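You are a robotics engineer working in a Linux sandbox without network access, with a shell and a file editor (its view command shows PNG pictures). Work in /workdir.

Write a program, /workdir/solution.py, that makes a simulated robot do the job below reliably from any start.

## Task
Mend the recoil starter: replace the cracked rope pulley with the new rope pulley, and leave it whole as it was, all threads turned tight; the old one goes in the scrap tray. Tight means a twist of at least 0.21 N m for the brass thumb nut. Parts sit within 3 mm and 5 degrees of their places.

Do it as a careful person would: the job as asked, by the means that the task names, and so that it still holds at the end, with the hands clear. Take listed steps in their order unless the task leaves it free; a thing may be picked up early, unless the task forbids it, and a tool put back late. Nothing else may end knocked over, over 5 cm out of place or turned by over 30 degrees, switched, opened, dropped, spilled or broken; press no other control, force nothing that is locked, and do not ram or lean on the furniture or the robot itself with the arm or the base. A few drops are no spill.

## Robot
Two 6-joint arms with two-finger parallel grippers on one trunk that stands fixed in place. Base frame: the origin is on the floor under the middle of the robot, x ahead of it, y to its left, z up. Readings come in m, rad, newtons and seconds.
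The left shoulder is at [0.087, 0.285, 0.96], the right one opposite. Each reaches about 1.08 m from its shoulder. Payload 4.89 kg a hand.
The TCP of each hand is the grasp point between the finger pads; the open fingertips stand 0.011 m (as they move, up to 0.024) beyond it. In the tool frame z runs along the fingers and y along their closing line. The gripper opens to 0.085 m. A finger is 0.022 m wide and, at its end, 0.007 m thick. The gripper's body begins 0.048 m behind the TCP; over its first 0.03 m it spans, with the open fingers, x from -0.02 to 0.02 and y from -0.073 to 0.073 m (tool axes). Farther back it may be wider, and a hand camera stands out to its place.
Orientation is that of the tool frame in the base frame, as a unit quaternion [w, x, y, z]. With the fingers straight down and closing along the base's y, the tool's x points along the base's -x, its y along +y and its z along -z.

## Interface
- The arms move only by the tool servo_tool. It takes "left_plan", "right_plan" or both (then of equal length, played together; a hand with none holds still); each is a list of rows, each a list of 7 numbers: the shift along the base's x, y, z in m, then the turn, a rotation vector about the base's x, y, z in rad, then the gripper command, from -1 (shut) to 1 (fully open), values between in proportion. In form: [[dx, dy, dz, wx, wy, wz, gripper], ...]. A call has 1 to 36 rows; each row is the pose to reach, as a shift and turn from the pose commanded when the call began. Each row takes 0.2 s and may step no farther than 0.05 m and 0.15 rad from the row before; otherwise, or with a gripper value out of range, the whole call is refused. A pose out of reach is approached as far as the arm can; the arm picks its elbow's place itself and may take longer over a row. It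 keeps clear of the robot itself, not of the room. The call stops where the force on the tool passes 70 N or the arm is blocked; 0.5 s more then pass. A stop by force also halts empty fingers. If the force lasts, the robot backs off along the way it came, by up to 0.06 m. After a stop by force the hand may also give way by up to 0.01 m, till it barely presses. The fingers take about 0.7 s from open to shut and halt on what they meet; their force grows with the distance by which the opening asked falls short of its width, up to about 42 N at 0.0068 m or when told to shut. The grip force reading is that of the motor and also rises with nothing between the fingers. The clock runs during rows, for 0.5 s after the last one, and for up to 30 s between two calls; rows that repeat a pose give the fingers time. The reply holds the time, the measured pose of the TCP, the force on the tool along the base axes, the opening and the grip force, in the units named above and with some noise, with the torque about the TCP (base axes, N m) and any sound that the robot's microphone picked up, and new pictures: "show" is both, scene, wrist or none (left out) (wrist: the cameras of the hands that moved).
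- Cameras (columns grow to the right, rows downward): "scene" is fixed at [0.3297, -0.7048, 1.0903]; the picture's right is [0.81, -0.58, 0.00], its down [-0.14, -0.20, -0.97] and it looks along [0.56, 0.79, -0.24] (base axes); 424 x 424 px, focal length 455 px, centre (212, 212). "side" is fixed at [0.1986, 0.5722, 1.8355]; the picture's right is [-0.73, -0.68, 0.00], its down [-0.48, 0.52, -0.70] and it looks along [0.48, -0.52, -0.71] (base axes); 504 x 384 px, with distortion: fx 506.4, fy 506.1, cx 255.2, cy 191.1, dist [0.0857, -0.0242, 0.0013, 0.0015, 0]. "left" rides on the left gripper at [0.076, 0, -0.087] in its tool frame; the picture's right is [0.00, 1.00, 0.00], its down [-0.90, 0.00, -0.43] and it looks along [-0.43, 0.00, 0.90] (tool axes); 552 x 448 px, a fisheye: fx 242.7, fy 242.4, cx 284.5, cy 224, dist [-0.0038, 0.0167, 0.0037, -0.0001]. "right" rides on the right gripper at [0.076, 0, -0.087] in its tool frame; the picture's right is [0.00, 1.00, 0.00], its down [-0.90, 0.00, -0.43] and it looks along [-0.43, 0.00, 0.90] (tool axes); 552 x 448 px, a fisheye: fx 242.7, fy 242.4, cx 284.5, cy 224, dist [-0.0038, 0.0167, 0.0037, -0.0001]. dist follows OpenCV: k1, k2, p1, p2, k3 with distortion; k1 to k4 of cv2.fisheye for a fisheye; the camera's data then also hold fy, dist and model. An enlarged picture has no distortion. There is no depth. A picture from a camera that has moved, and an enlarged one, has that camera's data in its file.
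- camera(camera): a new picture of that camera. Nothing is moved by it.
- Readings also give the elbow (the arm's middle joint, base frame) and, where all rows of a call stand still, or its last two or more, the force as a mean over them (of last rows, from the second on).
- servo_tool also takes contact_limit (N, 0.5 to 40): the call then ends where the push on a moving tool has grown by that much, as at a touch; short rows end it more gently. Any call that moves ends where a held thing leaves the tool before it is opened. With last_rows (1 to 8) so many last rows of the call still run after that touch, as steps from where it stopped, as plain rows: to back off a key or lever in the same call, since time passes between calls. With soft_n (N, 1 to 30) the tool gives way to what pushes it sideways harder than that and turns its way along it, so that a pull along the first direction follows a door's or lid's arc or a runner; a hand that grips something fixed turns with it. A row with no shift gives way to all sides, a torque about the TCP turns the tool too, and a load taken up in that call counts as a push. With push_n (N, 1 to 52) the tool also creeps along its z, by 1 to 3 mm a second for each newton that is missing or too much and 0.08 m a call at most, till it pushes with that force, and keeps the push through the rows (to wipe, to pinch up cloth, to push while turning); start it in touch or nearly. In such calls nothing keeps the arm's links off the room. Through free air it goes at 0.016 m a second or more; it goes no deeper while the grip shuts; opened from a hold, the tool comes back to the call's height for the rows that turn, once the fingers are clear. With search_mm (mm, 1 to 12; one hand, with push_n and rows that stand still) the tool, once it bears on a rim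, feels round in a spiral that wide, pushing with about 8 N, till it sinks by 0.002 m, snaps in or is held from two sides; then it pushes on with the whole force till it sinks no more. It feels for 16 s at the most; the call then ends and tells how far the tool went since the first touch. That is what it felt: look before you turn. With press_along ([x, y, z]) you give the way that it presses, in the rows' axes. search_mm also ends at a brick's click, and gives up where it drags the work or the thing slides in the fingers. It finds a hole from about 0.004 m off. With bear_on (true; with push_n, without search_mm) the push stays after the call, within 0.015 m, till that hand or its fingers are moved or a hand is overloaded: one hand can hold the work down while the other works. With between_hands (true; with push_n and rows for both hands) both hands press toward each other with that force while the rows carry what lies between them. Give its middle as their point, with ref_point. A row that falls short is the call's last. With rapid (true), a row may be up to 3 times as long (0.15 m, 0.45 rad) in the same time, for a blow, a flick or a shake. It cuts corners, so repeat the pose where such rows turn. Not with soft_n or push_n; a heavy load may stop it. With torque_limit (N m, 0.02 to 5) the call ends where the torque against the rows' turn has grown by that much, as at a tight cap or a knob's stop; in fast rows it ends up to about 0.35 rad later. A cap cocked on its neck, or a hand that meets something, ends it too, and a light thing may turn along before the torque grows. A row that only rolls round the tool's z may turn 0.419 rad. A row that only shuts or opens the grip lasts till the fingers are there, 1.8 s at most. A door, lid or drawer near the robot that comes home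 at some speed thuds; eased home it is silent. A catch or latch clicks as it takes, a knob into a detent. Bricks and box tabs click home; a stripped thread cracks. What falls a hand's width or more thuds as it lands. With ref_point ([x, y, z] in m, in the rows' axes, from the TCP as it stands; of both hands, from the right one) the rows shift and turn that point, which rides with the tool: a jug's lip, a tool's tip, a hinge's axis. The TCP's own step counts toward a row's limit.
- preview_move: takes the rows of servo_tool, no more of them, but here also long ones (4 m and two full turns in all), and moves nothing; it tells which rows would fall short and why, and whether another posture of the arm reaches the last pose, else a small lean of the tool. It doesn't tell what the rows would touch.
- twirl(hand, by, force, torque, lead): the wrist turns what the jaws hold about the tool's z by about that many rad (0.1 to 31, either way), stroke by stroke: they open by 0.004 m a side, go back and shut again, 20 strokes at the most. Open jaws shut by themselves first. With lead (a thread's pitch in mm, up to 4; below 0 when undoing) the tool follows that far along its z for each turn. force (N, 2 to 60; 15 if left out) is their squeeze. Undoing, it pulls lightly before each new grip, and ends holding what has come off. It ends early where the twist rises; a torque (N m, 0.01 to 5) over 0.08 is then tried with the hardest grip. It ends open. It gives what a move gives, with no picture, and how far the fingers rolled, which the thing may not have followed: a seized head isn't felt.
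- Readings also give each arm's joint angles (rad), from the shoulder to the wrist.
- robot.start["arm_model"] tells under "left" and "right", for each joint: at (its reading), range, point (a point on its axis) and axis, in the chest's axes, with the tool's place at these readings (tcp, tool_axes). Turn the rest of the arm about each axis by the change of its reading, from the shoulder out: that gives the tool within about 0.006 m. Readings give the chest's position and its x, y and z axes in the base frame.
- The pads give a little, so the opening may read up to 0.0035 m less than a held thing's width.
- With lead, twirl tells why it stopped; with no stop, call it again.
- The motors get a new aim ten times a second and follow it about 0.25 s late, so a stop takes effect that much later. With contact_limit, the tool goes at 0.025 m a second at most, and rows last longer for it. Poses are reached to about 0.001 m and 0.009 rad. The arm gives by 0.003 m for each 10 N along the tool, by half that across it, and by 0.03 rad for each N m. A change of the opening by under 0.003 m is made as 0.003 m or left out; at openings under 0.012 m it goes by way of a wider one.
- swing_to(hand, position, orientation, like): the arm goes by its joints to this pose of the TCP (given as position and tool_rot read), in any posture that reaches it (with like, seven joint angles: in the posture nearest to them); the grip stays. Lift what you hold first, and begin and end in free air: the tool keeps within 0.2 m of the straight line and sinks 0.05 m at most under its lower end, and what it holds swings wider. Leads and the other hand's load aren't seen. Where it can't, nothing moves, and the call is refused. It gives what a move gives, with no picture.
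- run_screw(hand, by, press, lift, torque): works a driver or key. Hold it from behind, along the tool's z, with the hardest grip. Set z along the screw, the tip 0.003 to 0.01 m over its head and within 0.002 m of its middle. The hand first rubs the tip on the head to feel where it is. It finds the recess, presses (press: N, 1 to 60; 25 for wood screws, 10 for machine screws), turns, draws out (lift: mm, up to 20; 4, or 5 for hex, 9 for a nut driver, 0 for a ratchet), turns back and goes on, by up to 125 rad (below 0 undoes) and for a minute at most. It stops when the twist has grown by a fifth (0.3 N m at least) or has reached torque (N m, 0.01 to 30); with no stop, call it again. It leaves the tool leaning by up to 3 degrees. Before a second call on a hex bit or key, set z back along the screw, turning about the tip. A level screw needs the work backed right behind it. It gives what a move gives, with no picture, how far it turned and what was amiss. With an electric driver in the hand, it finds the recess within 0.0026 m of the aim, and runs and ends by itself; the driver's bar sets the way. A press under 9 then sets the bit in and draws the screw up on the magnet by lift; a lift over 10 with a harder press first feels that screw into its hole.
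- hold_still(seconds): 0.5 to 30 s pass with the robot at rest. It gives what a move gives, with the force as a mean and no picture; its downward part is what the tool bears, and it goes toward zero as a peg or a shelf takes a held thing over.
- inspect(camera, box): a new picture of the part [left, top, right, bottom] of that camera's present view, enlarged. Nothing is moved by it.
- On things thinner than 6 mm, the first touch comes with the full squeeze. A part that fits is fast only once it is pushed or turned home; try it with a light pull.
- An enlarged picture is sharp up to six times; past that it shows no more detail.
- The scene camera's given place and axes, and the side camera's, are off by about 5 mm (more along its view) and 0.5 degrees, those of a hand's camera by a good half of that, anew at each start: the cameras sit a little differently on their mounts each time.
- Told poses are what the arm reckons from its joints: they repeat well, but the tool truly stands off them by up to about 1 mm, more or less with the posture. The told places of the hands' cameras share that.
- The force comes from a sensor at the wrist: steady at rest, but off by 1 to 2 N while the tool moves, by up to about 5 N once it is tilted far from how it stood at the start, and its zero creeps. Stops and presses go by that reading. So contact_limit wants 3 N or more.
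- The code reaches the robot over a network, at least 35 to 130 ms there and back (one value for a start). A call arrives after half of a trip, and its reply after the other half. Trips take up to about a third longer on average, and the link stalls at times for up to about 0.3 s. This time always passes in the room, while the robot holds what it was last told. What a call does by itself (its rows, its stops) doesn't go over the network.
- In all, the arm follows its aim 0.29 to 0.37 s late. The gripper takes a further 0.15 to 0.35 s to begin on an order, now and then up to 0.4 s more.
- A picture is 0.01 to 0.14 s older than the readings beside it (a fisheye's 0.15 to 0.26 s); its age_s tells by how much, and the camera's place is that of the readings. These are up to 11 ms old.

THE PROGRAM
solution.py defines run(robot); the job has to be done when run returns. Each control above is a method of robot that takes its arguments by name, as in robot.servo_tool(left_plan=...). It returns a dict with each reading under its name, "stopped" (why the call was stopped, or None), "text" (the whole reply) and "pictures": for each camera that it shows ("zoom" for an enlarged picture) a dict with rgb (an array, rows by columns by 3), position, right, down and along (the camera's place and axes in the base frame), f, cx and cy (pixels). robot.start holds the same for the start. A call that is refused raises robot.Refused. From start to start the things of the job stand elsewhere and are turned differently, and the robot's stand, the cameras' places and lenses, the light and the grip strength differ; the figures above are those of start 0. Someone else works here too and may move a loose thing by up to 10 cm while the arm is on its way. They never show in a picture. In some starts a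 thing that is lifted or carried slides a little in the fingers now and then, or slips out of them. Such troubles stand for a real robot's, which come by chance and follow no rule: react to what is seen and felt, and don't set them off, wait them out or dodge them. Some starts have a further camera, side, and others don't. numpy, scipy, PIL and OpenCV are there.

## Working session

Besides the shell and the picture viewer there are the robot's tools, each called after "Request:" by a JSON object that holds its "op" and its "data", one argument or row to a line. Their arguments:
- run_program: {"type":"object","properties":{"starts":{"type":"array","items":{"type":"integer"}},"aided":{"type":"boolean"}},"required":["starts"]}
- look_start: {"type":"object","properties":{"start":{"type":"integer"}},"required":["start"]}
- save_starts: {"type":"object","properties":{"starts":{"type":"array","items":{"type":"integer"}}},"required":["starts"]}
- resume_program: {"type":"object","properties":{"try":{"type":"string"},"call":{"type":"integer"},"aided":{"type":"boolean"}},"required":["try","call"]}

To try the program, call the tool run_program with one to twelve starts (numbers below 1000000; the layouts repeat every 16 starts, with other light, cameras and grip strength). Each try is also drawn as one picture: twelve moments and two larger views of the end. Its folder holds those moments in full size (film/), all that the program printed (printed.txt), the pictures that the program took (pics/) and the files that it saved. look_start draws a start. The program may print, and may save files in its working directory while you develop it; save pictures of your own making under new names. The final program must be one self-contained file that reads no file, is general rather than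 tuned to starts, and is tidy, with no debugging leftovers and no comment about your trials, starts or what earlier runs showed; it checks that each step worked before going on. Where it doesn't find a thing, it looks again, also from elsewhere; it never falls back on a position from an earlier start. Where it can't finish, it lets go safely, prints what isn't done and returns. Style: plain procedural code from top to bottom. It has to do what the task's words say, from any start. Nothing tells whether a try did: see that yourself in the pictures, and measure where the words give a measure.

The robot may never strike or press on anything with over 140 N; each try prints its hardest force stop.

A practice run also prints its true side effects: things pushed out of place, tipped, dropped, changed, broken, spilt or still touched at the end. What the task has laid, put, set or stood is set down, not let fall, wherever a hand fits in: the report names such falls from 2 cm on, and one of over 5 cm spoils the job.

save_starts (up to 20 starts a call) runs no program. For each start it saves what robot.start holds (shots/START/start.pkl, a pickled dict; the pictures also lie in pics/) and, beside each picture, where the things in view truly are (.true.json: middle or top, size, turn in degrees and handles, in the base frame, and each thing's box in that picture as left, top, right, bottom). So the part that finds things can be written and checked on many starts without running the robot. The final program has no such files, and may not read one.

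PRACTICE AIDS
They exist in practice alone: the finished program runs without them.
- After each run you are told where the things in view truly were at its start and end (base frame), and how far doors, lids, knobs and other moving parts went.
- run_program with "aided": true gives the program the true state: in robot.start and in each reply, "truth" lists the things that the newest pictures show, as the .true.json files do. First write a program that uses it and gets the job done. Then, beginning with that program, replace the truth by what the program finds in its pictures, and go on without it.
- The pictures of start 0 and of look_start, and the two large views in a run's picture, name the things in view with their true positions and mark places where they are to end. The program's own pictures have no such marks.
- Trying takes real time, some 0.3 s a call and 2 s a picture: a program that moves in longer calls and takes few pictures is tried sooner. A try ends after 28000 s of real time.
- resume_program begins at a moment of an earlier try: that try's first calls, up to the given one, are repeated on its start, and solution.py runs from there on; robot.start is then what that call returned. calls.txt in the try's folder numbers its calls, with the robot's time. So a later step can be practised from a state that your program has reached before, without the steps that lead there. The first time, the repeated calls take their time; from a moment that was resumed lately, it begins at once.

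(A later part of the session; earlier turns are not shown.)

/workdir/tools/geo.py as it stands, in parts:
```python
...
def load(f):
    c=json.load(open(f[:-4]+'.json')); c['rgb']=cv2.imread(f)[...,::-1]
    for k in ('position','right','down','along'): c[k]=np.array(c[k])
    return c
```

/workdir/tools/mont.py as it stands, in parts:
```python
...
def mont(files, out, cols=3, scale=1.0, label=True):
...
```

```bash
cd /workdir; ls; ls dev tools runs; cat dev/base.py; echo ------; cat dev/e4.py; echo -----; cat tools/geo.py; cat tools/mont.py
```

```text
dev
pics
runs
shots
solution.py
start0
tmp
tools
dev:
base.py
e1.py
e2.py
e3.py
e4.py

runs:
002_start0
003_start0
004_start0
005_start0
006_start0
007_start0
008_start0
009_start0
010_start0
011_start0
012_start1
012_start10
012_start11
012_start15
012_start2
012_start3
012_start4
012_start5
012_start6
012_start7
012_start8
012_start9

tools:
geo.py
mont.py
import numpy as np, pickle, time
np.set_printoptions(suppress=True)
from scipy.spatial.transform import Rotation as Rot
ST = {}
def note(r):
    for k,v in r.items():
        if k not in ('pictures',): ST[k]=v
    return r
def pos(h): return np.array(ST[h+'_position'])
def rot(h):
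    w,x,y,z = ST[h+'_tool_rot']; return Rot.from_quat([x,y,z,w])
def down(yaw, tilt=0.0):
    return Rot.from_euler('z',yaw)*Rot.from_euler('y',np.pi+tilt)
CMD={}
GR={'left':1.0,'right':1.0}
def init(robot):
    note(robot.start)
    for h in ('left','right'):
        CMD[h]=(pos(h),rot(h)); GR[h]=min(1,ST[h+'_grip_width']/0.0425-1)
def brief(h):
    return 't=%.1f p=%s yaw=%.2f F=%s T=%s w=%s gf=%s stop=%s'%(ST['time_s'],ST[h+'_position'],np.degrees((rot(h)*down(0).inv()).as_rotvec()[2]),ST[h+'_force'],ST[h+'_ft_torque'],ST[h+'_grip_width'],ST[h+'_gripper_force'],str(ST['stopped'])[:40])
def move(robot,h,p,R=None,g=None,step=0.04,hold=1,**kw):
    p0,R0=pos(h),rot(h)
    if R is None: R=CMD[h][1]
    if g is not None: GR[h]=g
    d=np.array(p)-p0; w=(R*R0.inv()).as_rotvec()
    n=int(max(1,np.ceil(np.linalg.norm(d)/step),np.ceil(np.linalg.norm(w)/0.14)))
    n=min(n,36-hold)
    rows=[[*(d*k/n),*(w*k/n),GR[h]] for k in range(1,n+1)]
    rows+= [rows[-1]]*hold
    r=note(robot.servo_tool(**{h+'_plan':[[float(x) for x in q] for q in rows]},**kw))
    CMD[h]=(np.array(p),R) if not r['stopped'] else (pos(h),rot(h))
    print('move',np.round(p,4),brief(h))
    return r
def grip(robot,h,w):
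    GR[h]=float(np.clip(w/0.0425-1,-1,1))
    r=note(robot.servo_tool(**{h+'_plan':[[0,0,0,0,0,0,GR[h]]]*2}))
    print('grip',w,brief(h)); return r
def truth(name):
    return [t for t in ST['truth'] if t['name']==name]
import cv2
def proj(c,P):
    d=np.atleast_2d(P)-c['position']
    q=np.stack([d@c['right'],d@c['down'],d@c['along']],1)
    if c.get('model')=='fisheye':
        r=np.hypot(q[:,0],q[:,1]); th=np.arctan2(r,q[:,2]); k=c['dist']
        td=th*(1+k[0]*th**2+k[1]*th**4+k[2]*th**6+k[3]*th**8)
        s=td/np.maximum(r,1e-9)
        return np.stack([c['cx']+c['f']*q[:,0]*s,c['cy']+c['fy']*q[:,1]*s],1)
    return np.stack([c['cx']+c['f']*q[:,0]/q[:,2],c['cy']+c.get('fy',c['f'])*q[:,1]/q[:,2]],1)
LOG=[]
def handcam(robot,h):
    c=dict(robot.start['pictures'][h]); R=rot(h)
    c['position']=pos(h)+R.apply([0.076,0,-0.087]); c['right']=R.apply([0,1,0]); c['down']=R.apply([-0.9025,0,-0.4306]); c['along']=R.apply([-0.4306,0,0.9025])
    return c
def zoom(robot,h,P,rad,tag=''):
    c=handcam(robot,h)
    u=proj(c,P)[0]; half=c['f']*rad/np.linalg.norm(np.array(P)-c['position'])
    box=[int(max(0,u[0]-half*1.23)),int(max(0,u[1]-half)),int(min(552,u[0]+half*1.23)),int(min(448,u[1]+half))]
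    r=note(robot.inspect(camera=h,box=box)); z=r['pictures']['zoom']
    LOG.append(dict(tag=tag,pic=z,pos=pos(h),quat=ST[h+'_tool_rot'],truth=r.get('truth'),box=box))
    return z
def save(): pickle.dump(LOG,open('log.pkl','wb'))

def goto(robot,h,p,R=None,**kw):
    r=move(robot,h,p,R,**kw)
    if not r['stopped'] and (np.linalg.norm(pos(h)-p)>0.0003 or (rot(h)*CMD[h][1].inv()).magnitude()>0.004): r=move(robot,h,p,R)
    return r
def tip(w): return 0.011+np.sqrt(0.0575**2-(w/2-0.0055)**2)-0.044
def short(r): return ' | '.join(l for l in r['text'].split('\n') if not l.startswith(('right_','chest','left_elbow')))
def tr(*names):
    for t in ST.get('truth',[]):
        if any(n in t['name'] for n in names) and t.get('centre',[0,0,1])[2]>0.5: print('   ',t['name'],t.get('centre'),t.get('yaw'),t.get('tilt'),t.get('foot_top_z'))
def resume(robot):
    init(robot)
    robot.start['pictures']={h:dict(f=242.7,fy=242.4,cx=284.5,cy=224.0,dist=[-0.0038, 0.0167, 0.0037, -0.0001],model='fisheye') for h in ('left','right')}
def rows(robot,h,rr,**kw):
    r=note(robot.servo_tool(**{h+'_plan':[[float(x) for x in q[:6]]+[GR[h] if len(q)<7 else float(q[6])] for q in rr]},**kw))
    CMD[h]=(pos(h),rot(h))
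    print('rows',np.round(rr[-1],4),brief(h), [l for l in r['text'].split('\n') if not l.startswith(('right','chest','left_','time_s','left joints'))]); return r
def yaw(h): return (rot(h)*down(0).inv()).as_rotvec()[2]
------
def both(robot,tg,g,**kw):
    D={h:(np.array(p)-pos(h),(R*rot(h).inv()).as_rotvec()) for h,(p,R) in tg.items()}
    n=int(max(max(np.linalg.norm(d)/0.04,np.linalg.norm(w)/0.14) for d,w in D.values()))+1
    pl={h+'_plan':[[float(x) for x in (*(d*min(k,n)/n),*(w*min(k,n)/n),g)] for k in range(1,n+3)] for h,(d,w) in D.items()}
    r=note(robot.servo_tool(**pl,**kw))
    for h in tg: CMD[h]=tg[h]; GR[h]=g
    return r
def keep(r,tag):
    for k,z in r['pictures'].items(): LOG.append(dict(tag=tag+k,pic=z,pos=pos(k),quat=ST[k+'_tool_rot'],truth=r.get('truth')))
def run(robot):
    init(robot)
    c=np.array(truth('brass thumb nut')[0]['centre']); tr('new rope','scrap tray')
    r=both(robot,{'left':([0.78,0.22,1.0],down(0,-0.26)),'right':([0.78,-0.22,1.0],down(0,-0.26))},1.0,show='wrist'); keep(r,'survey'); tr('new rope','scrap tray')
    n=np.array(truth('new rope pulley')[0]['centre'])
    h='left'
    for yw in (0,80,-80):
        move(robot,h,[c[0],c[1],0.885],down(np.radians(yw)),hold=2); zoom(robot,h,[c[0],c[1],0.795],0.07,'cal')
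    move(robot,h,[c[0],c[1],0.875],down(0),g=-1); move(robot,h,[c[0],c[1],0.855],contact_limit=3,step=0.002)
    LOG.append(dict(tag='touch',pos=pos(h),F=ST['left_force']))
    move(robot,h,[c[0],c[1],0.9]); move(robot,h,[0.65,0.4,1.0])
    h='right'
    u=n[:2]-[0.06,-0.42]; d=np.linalg.norm(u); a=np.arctan2(u[1],u[0]); tl=np.clip((d-0.88)/0.22,0,0.5); R=down(a,-tl); ax=R.apply([0,0,1])
    g=np.array([n[0],n[1],n[2]+0.002])-ax*(tip(0.058)-0.002)+[0,0,0.002+0.008*tl]
    move(robot,h,g+[0,0,0.07],R,hold=2); zoom(robot,h,[n[0],n[1],0.77],0.07,'new'); tr('new rope','scrap tray')
    n2=np.array(truth('new rope pulley')[0]['centre'])
    if np.linalg.norm(n2-n)>0.003:
        print('MOVED',n2-n); g=g+n2-n; n=n2; move(robot,h,g+[0,0,0.07],R,hold=2); zoom(robot,h,[n[0],n[1],0.77],0.07,'new')
    move(robot,h,g); grip(robot,h,0.04)
    move(robot,h,g+[0,0,0.03]); zoom(robot,h,[n[0],n[1],0.80],0.07,'held'); tr('new rope')
    q=np.array([c[0]-0.17,-0.15,g[2]+0.03])
    for k,p in enumerate((q,q+[0,0,0.05],q+[0,0.1,0.05],q)):
        move(robot,h,p,step=0.015)
        if ST['stopped'] or k%2: zoom(robot,h,pos(h)+ax*0.02,0.07,'held'); tr('new rope'); print('   rel',pos(h)-p, pos(h))
        if ST['stopped']: print(ST['text'][-300:]); break
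    else:
        move(robot,h,q-[0,0,0.05],contact_limit=3,step=0.003); grip(robot,h,0.085)
    move(robot,h,pos(h)+[0,0,0.08],hold=2); zoom(robot,h,[*pos(h)[:2],0.77],0.09,'end'); tr('new rope','scrap tray')
    save()
-----
import numpy as np, cv2, pickle, json
def proj(c,P):
    d=np.asarray(P)-c['position']
    q=np.stack([d@np.array(c['right']),d@np.array(c['down']),d@np.array(c['along'])],-1)
    if c.get('model')=='fisheye':
        r=np.hypot(q[...,0],q[...,1]); th=np.arctan2(r,q[...,2]); k=c['dist']
        td=th*(1+k[0]*th**2+k[1]*th**4+k[2]*th**6+k[3]*th**8)
        s=td/np.maximum(r,1e-9)
        return np.stack([c['cx']+c['f']*q[...,0]*s,c['cy']+c['fy']*q[...,1]*s],-1)
    x=q[...,0]/q[...,2]; y=q[...,1]/q[...,2]
    if c.get('model')=='radial':
        k1,k2,p1,p2,k3=c['dist']; r2=np.minimum(x*x+y*y,1.0); g=1+k1*r2+k2*r2*r2
        x,y=x*g+2*p1*x*y+p2*(r2+2*x*x), y*g+p1*(r2+2*y*y)+2*p2*x*y
    return np.stack([c['cx']+c['f']*x,c['cy']+c.get('fy',c['f'])*y],-1)
def ortho(c,ctr,z,half,res,yaw=0,grid=None):
    n=int(2*half/res); a=(np.arange(n)-n/2+0.5)*res
    X,Y=np.meshgrid(a,-a); cs,sn=np.cos(yaw),np.sin(yaw)
    P=np.stack([ctr[0]+cs*X-sn*Y,ctr[1]+sn*X+cs*Y,np.full_like(X,z)],-1)
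    u=proj(c,P).astype(np.float32)-0.5
    im=cv2.remap(np.ascontiguousarray(c['rgb'][...,::-1]),u[...,0],u[...,1],cv2.INTER_CUBIC)
    if grid:
        o=im.copy()
        for k in range(-int(half/grid),int(half/grid)+1):
            p=int(round(n/2-0.5+k*grid/res)); col=(0,255,255) if k==0 else (255,255,0)
            cv2.line(o,(p,0),(p,n),col,1); cv2.line(o,(0,p),(n,p),col,1)
        im=cv2.addWeighted(im,0.7,o,0.3,0)
    return im
def load(f):
    c=json.load(open(f[:-4]+'.json')); c['rgb']=cv2.imread(f)[...,::-1]
    for k in ('position','right','down','along'): c[k]=np.array(c[k])
    return c
import sys, cv2, numpy as np
def mont(files, out, cols=3, scale=1.0, label=True):
    ims=[cv2.imread(f) if isinstance(f,str) else f for f in files]
    ims=[cv2.resize(i,None,fx=scale,fy=scale,interpolation=cv2.INTER_CUBIC if scale>1 else cv2.INTER_AREA) for i in ims]
    h=max(i.shape[0] for i in ims); w=max(i.shape[1] for i in ims)
    rows=(len(ims)+cols-1)//cols
    M=np.zeros((rows*h,cols*w,3),np.uint8)
    for k,i in enumerate(ims):
        i=i.copy()
        if label and isinstance(files[k],str):
            p=files[k].split('/')
            cv2.putText(i,(p[1][-12:]+' ' if len(p)>2 else '')+p[-1][:-4],(3,14),0,0.45,(0,255,255),1)
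        M[k//cols*h:k//cols*h+i.shape[0],k%cols*w:k%cols*w+i.shape[1]]=i
    cv2.imwrite(out,M)
if __name__=='__main__':
    mont(sys.argv[4:],sys.argv[1],int(sys.argv[2]),float(sys.argv[3]))
```

```bash
cd /workdir; python3 -c "
import pickle,sys,cv2,numpy as np
sys.path.insert(0,'tools')
from mont import mont
L=pickle.load(open('runs/012_start1/log.pkl','rb'))
for l in L: print(l['tag'], l['pos'], {k:(v if k!='rgb' else v.shape) for k,v in l['pic'].items()} if l['tag'] in('surveyleft','cal') else '')
print(L[0]['truth'])
ims=[]
for s in (1,3,9):
    L=pickle.load(open(f'runs/012_start{s}/log.pkl','rb'))
    ims+=[np.ascontiguousarray(l['pic']['rgb'][...,::-1]) for l in L if l['tag'].startswith('survey')]
mont(ims,'tmp/a.png',2,1.0)
"
```

```text
surveyright [ 0.7796 -0.2202  0.9996] 
surveyleft [0.7797 0.22   0.9999] {'position': array([0.6832, 0.2208, 1.0639]), 'right': array([-0.0027,  1.    , -0.0036]), 'down': array([0.7635, 0.0044, 0.6458]), 'along': array([ 0.6458, -0.001 , -0.7635]), 'f': 242.7, 'cx': 284.5, 'cy': 224.0, 'fy': 242.4, 'dist': array([-0.0038,  0.0167,  0.0037, -0.0001]), 'model': 'fisheye', 'age_s': 0.242, 'rgb': (448, 552, 3)}
cal [0.855  0.1902 0.8843] {'position': array([0.778 , 0.19  , 0.9706]), 'right': array([-0.0016,  1.    ,  0.007 ]), 'down': array([ 0.9023, -0.0014,  0.4312]), 'along': array([ 0.4312,  0.0069, -0.9022]), 'f': 538.6, 'cx': 280.2, 'cy': 302.2, 'age_s': 0.23, 'rgb': (552, 552, 3)}
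cal [0.8552 0.1904 0.8855] {'position': array([0.8402, 0.1151, 0.9715]), 'right': array([-0.9835,  0.1805, -0.0037]), 'down': array([0.1607, 0.8848, 0.4371]), 'along': array([ 0.0821,  0.4294, -0.8994]), 'f': 539.9, 'cx': 275.8, 'cy': 307.7, 'age_s': 0.242, 'rgb': (552, 552, 3)}
cal [0.8548 0.19   0.8851] {'position': array([0.8406, 0.2654, 0.9714]), 'right': array([9.838e-01, 1.788e-01, 5.000e-04]), 'down': array([ 0.1613, -0.8887,  0.4292]), 'along': array([ 0.0771, -0.4222, -0.9032]), 'f': 541.6, 'cx': 275.8, 'cy': 303.6, 'age_s': 0.245, 'rgb': (552, 552, 3)}
touch [0.8552 0.1897 0.862 ] 
new [ 0.8098 -0.2818  0.8576] 
held [ 0.8104 -0.2809  0.8172] 
held [ 0.6849 -0.15    0.868 ] 
held [ 0.685  -0.1506  0.8169] 
end [ 0.6852 -0.1496  0.8618] 
[{'name': 'new rope pulley', 'centre': [0.81, -0.281, 0.766], 'size': [0.114, 0.114, 0.04], 'yaw': 106.0, 'tilt': 0, 'foot_top_z': [0.746, 0.786]}, {'name': 'pawl', 'centre': [0.864, 0.176, 0.802], 'size': [0.033, 0.012, 0.011], 'yaw': 28.0, 'tilt': 0, 'foot_top_z': [0.797, 0.808]}, {'name': 'pawl', 'centre': [0.846, 0.204, 0.802], 'size': [0.033, 0.012, 0.011], 'yaw': -152.0, 'tilt': 0, 'foot_top_z': [0.797, 0.808]}, {'name': 'friction plate', 'centre': [0.855, 0.19, 0.816], 'size': [0.054, 0.054, 0.014], 'yaw': -90.0, 'tilt': 0, 'foot_top_z': [0.809, 0.823]}, {'name': 'brass thumb nut', 'centre': [0.855, 0.19, 0.83], 'size': [0.028, 0.028, 0.015], 'yaw': -90.0, 'tilt': 0, 'foot_top_z': [0.823, 0.838]}, {'name': 'cracked rope pulley', 'centre': [0.855, 0.19, 0.786], 'size': [0.114, 0.114, 0.04], 'yaw': -90.0, 'tilt': 0, 'foot_top_z': [0.766, 0.806]}, {'name': 'scrap', 'top': [0.895, -0.051, 0.75], 'size': [0.154, 0.144], 'yaw': 89.0}, {'name': 'starter housing', 'centre': [0.855, 0.19, 0.789], 'size': [0.17, 0.156, 0.086], 'yaw':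 -90.0, 'tilt': 0, 'foot_top_z': [0.746, 0.832]}, {'name': 'scrap tray', 'centre': [0.895, -0.051, 0.759], 'size': [0.16, 0.15, 0.026], 'yaw': 89.0, 'tilt': 0, 'foot_top_z': [0.746, 0.772]}, {'name': 'starter board', 'centre': [0.855, -0.01, 0.743], 'size': [0.6, 0.22, 0.006], 'yaw': -90.0, 'tilt': 0, 'foot_top_z': [0.74, 0.746]}, {'name': 'recoil starter leaflet', 'centre': [1.122, -0.002, 0.873], 'size': [0.42, 0.193, 0.265], 'yaw': -91.0, 'tilt': 0, 'foot_top_z': [0.74, 1.005]}, {'name': 'washing tub', 'centre': [1.02, -0.515, 0.79], 'size': [0.3, 0.27, 0.1], 'yaw': 180.0, 'tilt': 0, 'foot_top_z': [0.74, 0.84]}, {'name': 'beige work shorts', 'centre': [1.035, -0.513, 0.777], 'corners': [[0.967, -0.631, 0.755], [1.149, -0.553, 0.745], [1.104, -0.423, 0.778], [0.908, -0.454, 0.77]], 'top_z': 0.862, 'own_corners': [[1.046, -0.464, 0.745], [0.928, -0.469, 0.745], [0.914, -0.578, 0.747], [1.064, -0.604, 0.747]], 'lies_open': 0.18, 'neck': [0.959, -0.533, 0.745]}]
```

View /workdir/tmp/a.png

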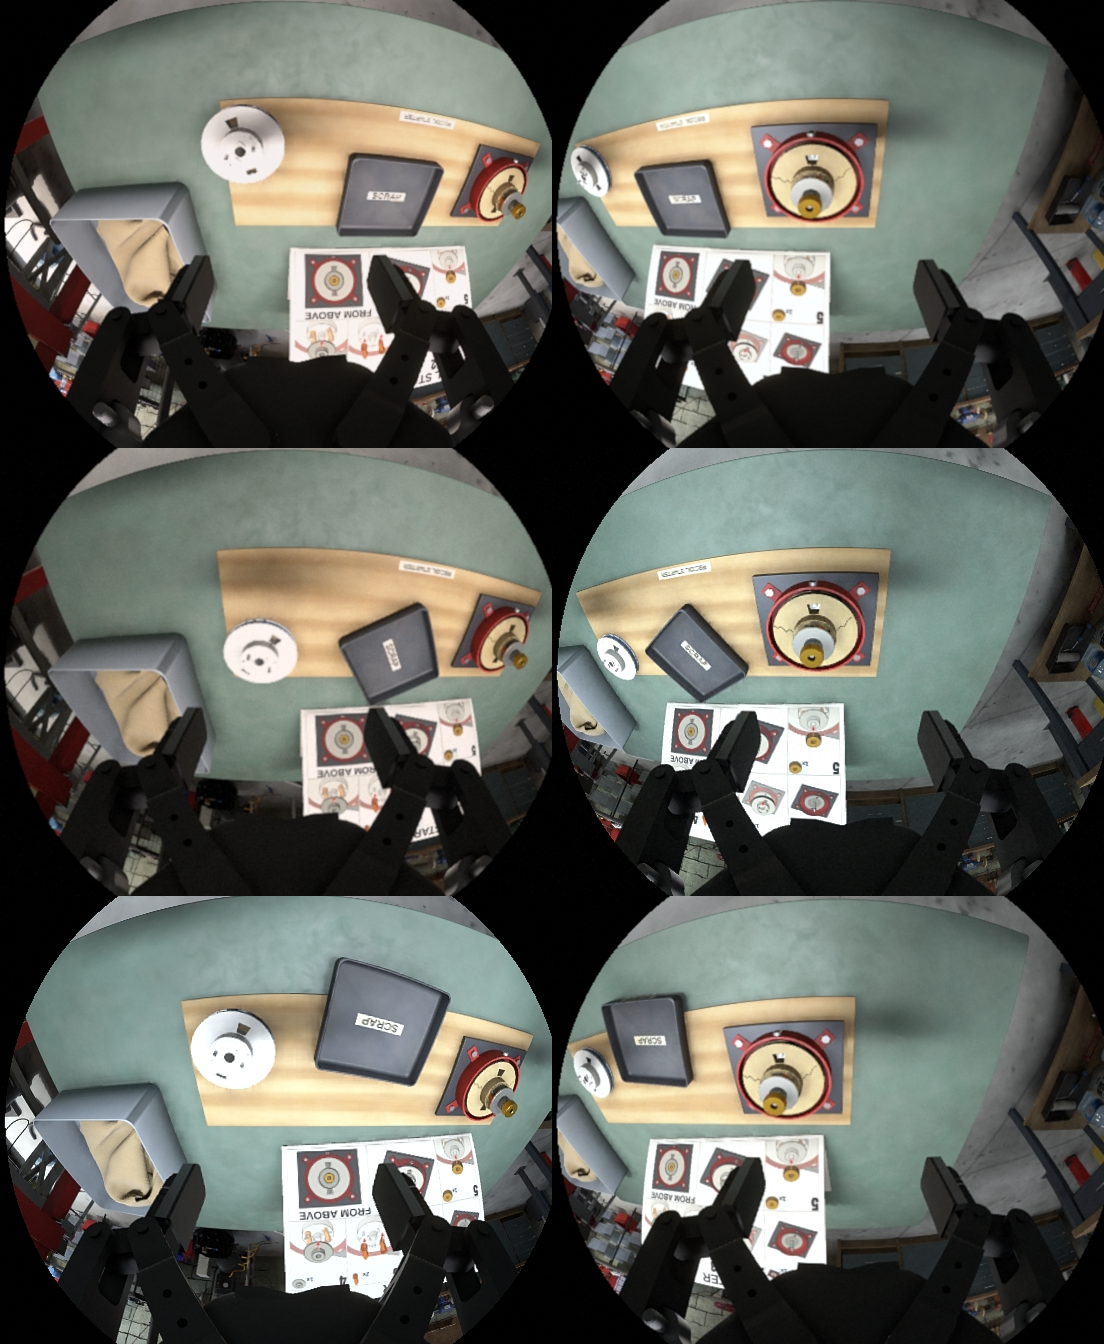

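```bash
cd /workdir; python3 -c "
import pickle,sys,cv2,numpy as np
sys.path.insert(0,'tools')
from mont import mont
ims=[]
for s in (1,3,9):
    L=pickle.load(open(f'runs/012_start{s}/log.pkl','rb'))
    ims+=[np.ascontiguousarray(l['pic']['rgb'][...,::-1]) for l in L if l['tag'] in('cal',)][:2]
    ims+=[np.ascontiguousarray(l['pic']['rgb'][...,::-1]) for l in L if l['tag'] in('new','held')][:2]
mont(ims,'tmp/a.png',4,0.8)
"
```

```text
(no output)
```

View /workdir/tmp/a.png

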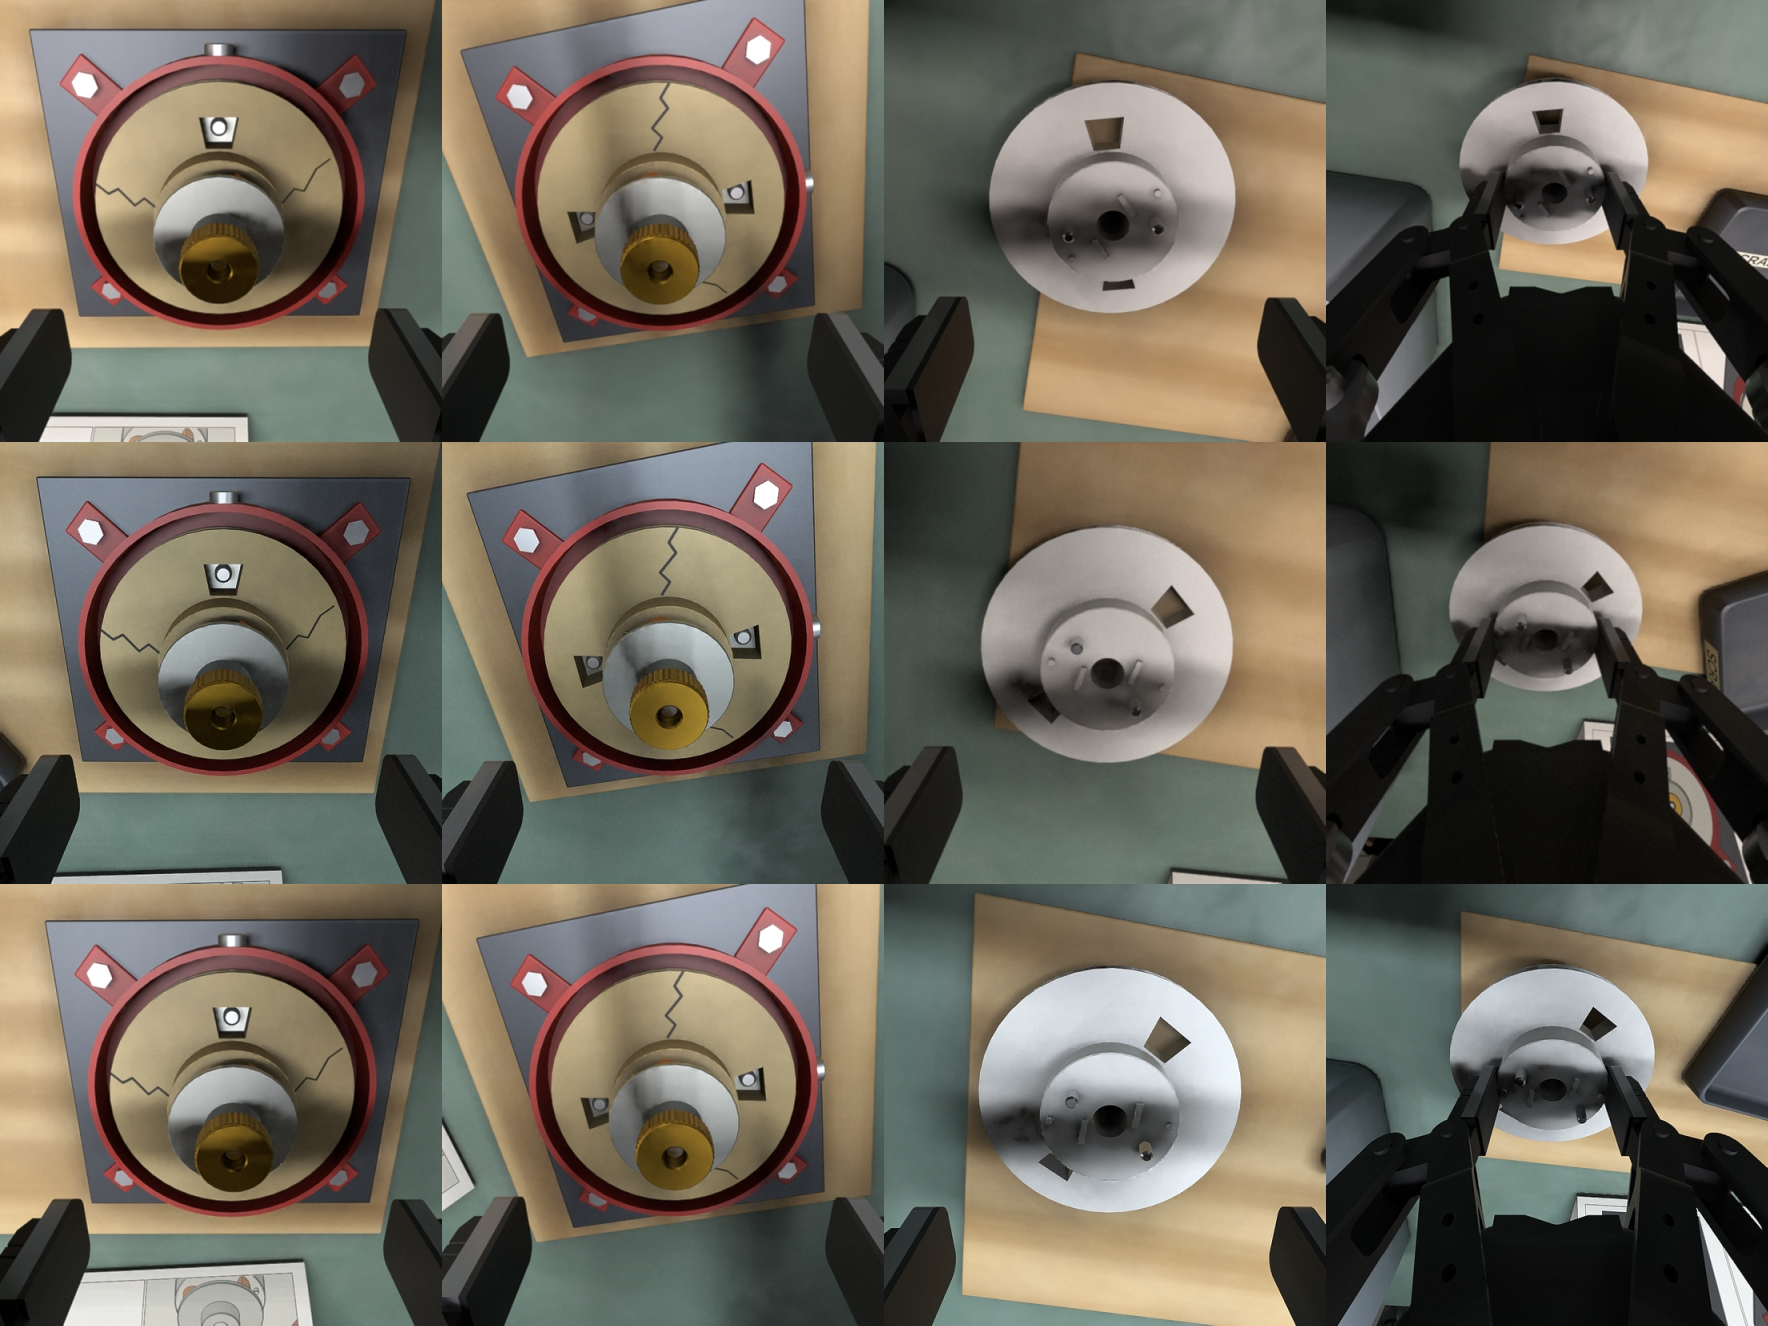

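```bash
cd /workdir; ls runs/008_start0/pics/*zoom.png runs/009_start0/pics/*zoom.png runs/010_start0/pics/*zoom.png; cat dev/e2.py | head -70
```

```text
runs/008_start0/pics/045_zoom.png
runs/008_start0/pics/048_zoom.png
runs/008_start0/pics/052_zoom.png
runs/008_start0/pics/055_zoom.png
runs/008_start0/pics/059_zoom.png
runs/008_start0/pics/063_zoom.png
runs/008_start0/pics/068_zoom.png
runs/008_start0/pics/075_zoom.png
runs/008_start0/pics/079_zoom.png
runs/008_start0/pics/082_zoom.png
runs/008_start0/pics/084_zoom.png
runs/008_start0/pics/086_zoom.png
runs/008_start0/pics/087_zoom.png
runs/009_start0/pics/088_zoom.png
runs/009_start0/pics/095_zoom.png
runs/009_start0/pics/097_zoom.png
runs/009_start0/pics/101_zoom.png
runs/009_start0/pics/109_zoom.png
runs/009_start0/pics/116_zoom.png
runs/009_start0/pics/118_zoom.png
runs/009_start0/pics/122_zoom.png
runs/009_start0/pics/129_zoom.png
runs/009_start0/pics/134_zoom.png
runs/009_start0/pics/137_zoom.png
runs/009_start0/pics/142_zoom.png
runs/009_start0/pics/143_zoom.png
runs/010_start0/pics/144_zoom.png
runs/010_start0/pics/151_zoom.png
runs/010_start0/pics/154_zoom.png
runs/010_start0/pics/156_zoom.png
runs/010_start0/pics/167_zoom.png
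runs/010_start0/pics/170_zoom.png
runs/010_start0/pics/182_zoom.png
runs/010_start0/pics/185_zoom.png
runs/010_start0/pics/196_zoom.png
runs/010_start0/pics/199_zoom.png
runs/010_start0/pics/212_zoom.png
runs/010_start0/pics/221_zoom.png
def run(robot):
    init(robot)
    c=np.array(truth('brass thumb nut')[0]['centre'])
    h='left'
    goto(robot,h,[c[0],c[1],0.90],down(0),g=0.1)
    goto(robot,h,[c[0],c[1],0.8255+tip(0.028)],down(0))
    zoom(robot,h,[c[0],c[1],0.83],0.04,'nut')
    for k in range(3):
        r=note(robot.twirl(hand=h,by=-12.0,force=30,torque=1.0,lead=-1.25)); print(short(r))
        zoom(robot,h,[c[0],c[1],0.83],0.04,'nut'); tr('nut','plate')
        if ST['left_grip_width']<0.03: break
    save()
```

```bash
cd /workdir; python3 tools/mont.py tmp/a.png 4 0.8 runs/008_start0/pics/{045,048,055,063,068,075,082,086}_zoom.png runs/009_start0/pics/{088,095,097,101}_zoom.png; cat dev/e3.py | head -80; grep -n "" runs/008_start0/calls.txt | sed -n 30,50p | cut -c1-200
```

```text
def sink(robot,h,xy,z,lim=6):
    return move(robot,h,[*xy,z],contact_limit=lim,step=0.002,hold=2)
def turn(robot,h,a,lead=0.0,rate=0.41,**kw):
    n=int(np.ceil(abs(a)/rate))
    return rows(robot,h,[[0,0,lead*a/2/np.pi*k/n,0,0,a*k/n] for k in range(1,n+1)],**kw)
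def run(robot):
    resume(robot); GR['left']=0.022/0.0425-1
    h='left'; c=np.array([0.8553,0.1397,0.83])
    goto(robot,h,[c[0],c[1],0.863],down(2.7))
    sink(robot,h,c[:2],0.85,3); tr('nut')
    rows(robot,h,[[0,0,-0.001,0,0,0]]*2)
    for k in range(5):
        turn(robot,h,-1.1,0.00125,torque_limit=0.15)
    r=note(robot.inspect(camera='left',box=[200,180,370,330])); tr('nut')
    rows(robot,h,[[0,0,0.002,0,0,0]]*3)
    rows(robot,h,[[0,0,-0.001,0,0,0]]*3)
    for s in range(7):
        grip(robot,h,0.036); turn(robot,h,2.7-(yaw(h) if yaw(h)<2.5 else yaw(h)-2*np.pi) if s==0 else 5.5); grip(robot,h,0.022)
        r=turn(robot,h,-5.5,0.00125,torque_limit=0.1)
        if r['stopped']: break
    r=note(robot.inspect(camera='left',box=[200,180,370,330])); tr('nut','housing')
    grip(robot,h,0.036); turn(robot,h,2.0-yaw(h)); grip(robot,h,0.0)
    for k in range(24):
        r=rows(robot,h,[[0,0,0,0,0,-0.03]]*3)
    r=note(robot.inspect(camera='left',box=[200,180,370,330])); tr('nut','housing')
    save()
30:30 222.6 s servo_tool
31:31 222.7 s inspect
32:32 224.0 s servo_tool
33:33 225.4 s servo_tool
34:34 226.7 s servo_tool
35:35 228.1 s servo_tool
36:36 228.2 s inspect
37:37 232.3 s servo_tool
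38:38 232.4 s inspect
39:39 234.3 s servo_tool
40:40 236.1 s servo_tool
41:41 237.7 s servo_tool
42:42 237.8 s inspect
43:43 239.3 s servo_tool
44:44 241.1 s servo_tool
45:45 241.1 s inspect
46:46 242.5 s servo_tool
47:47 244.8 s servo_tool
48:48 244.9 s inspect
49:49 246.2 s servo_tool
50:50 247.4 s servo_tool
```

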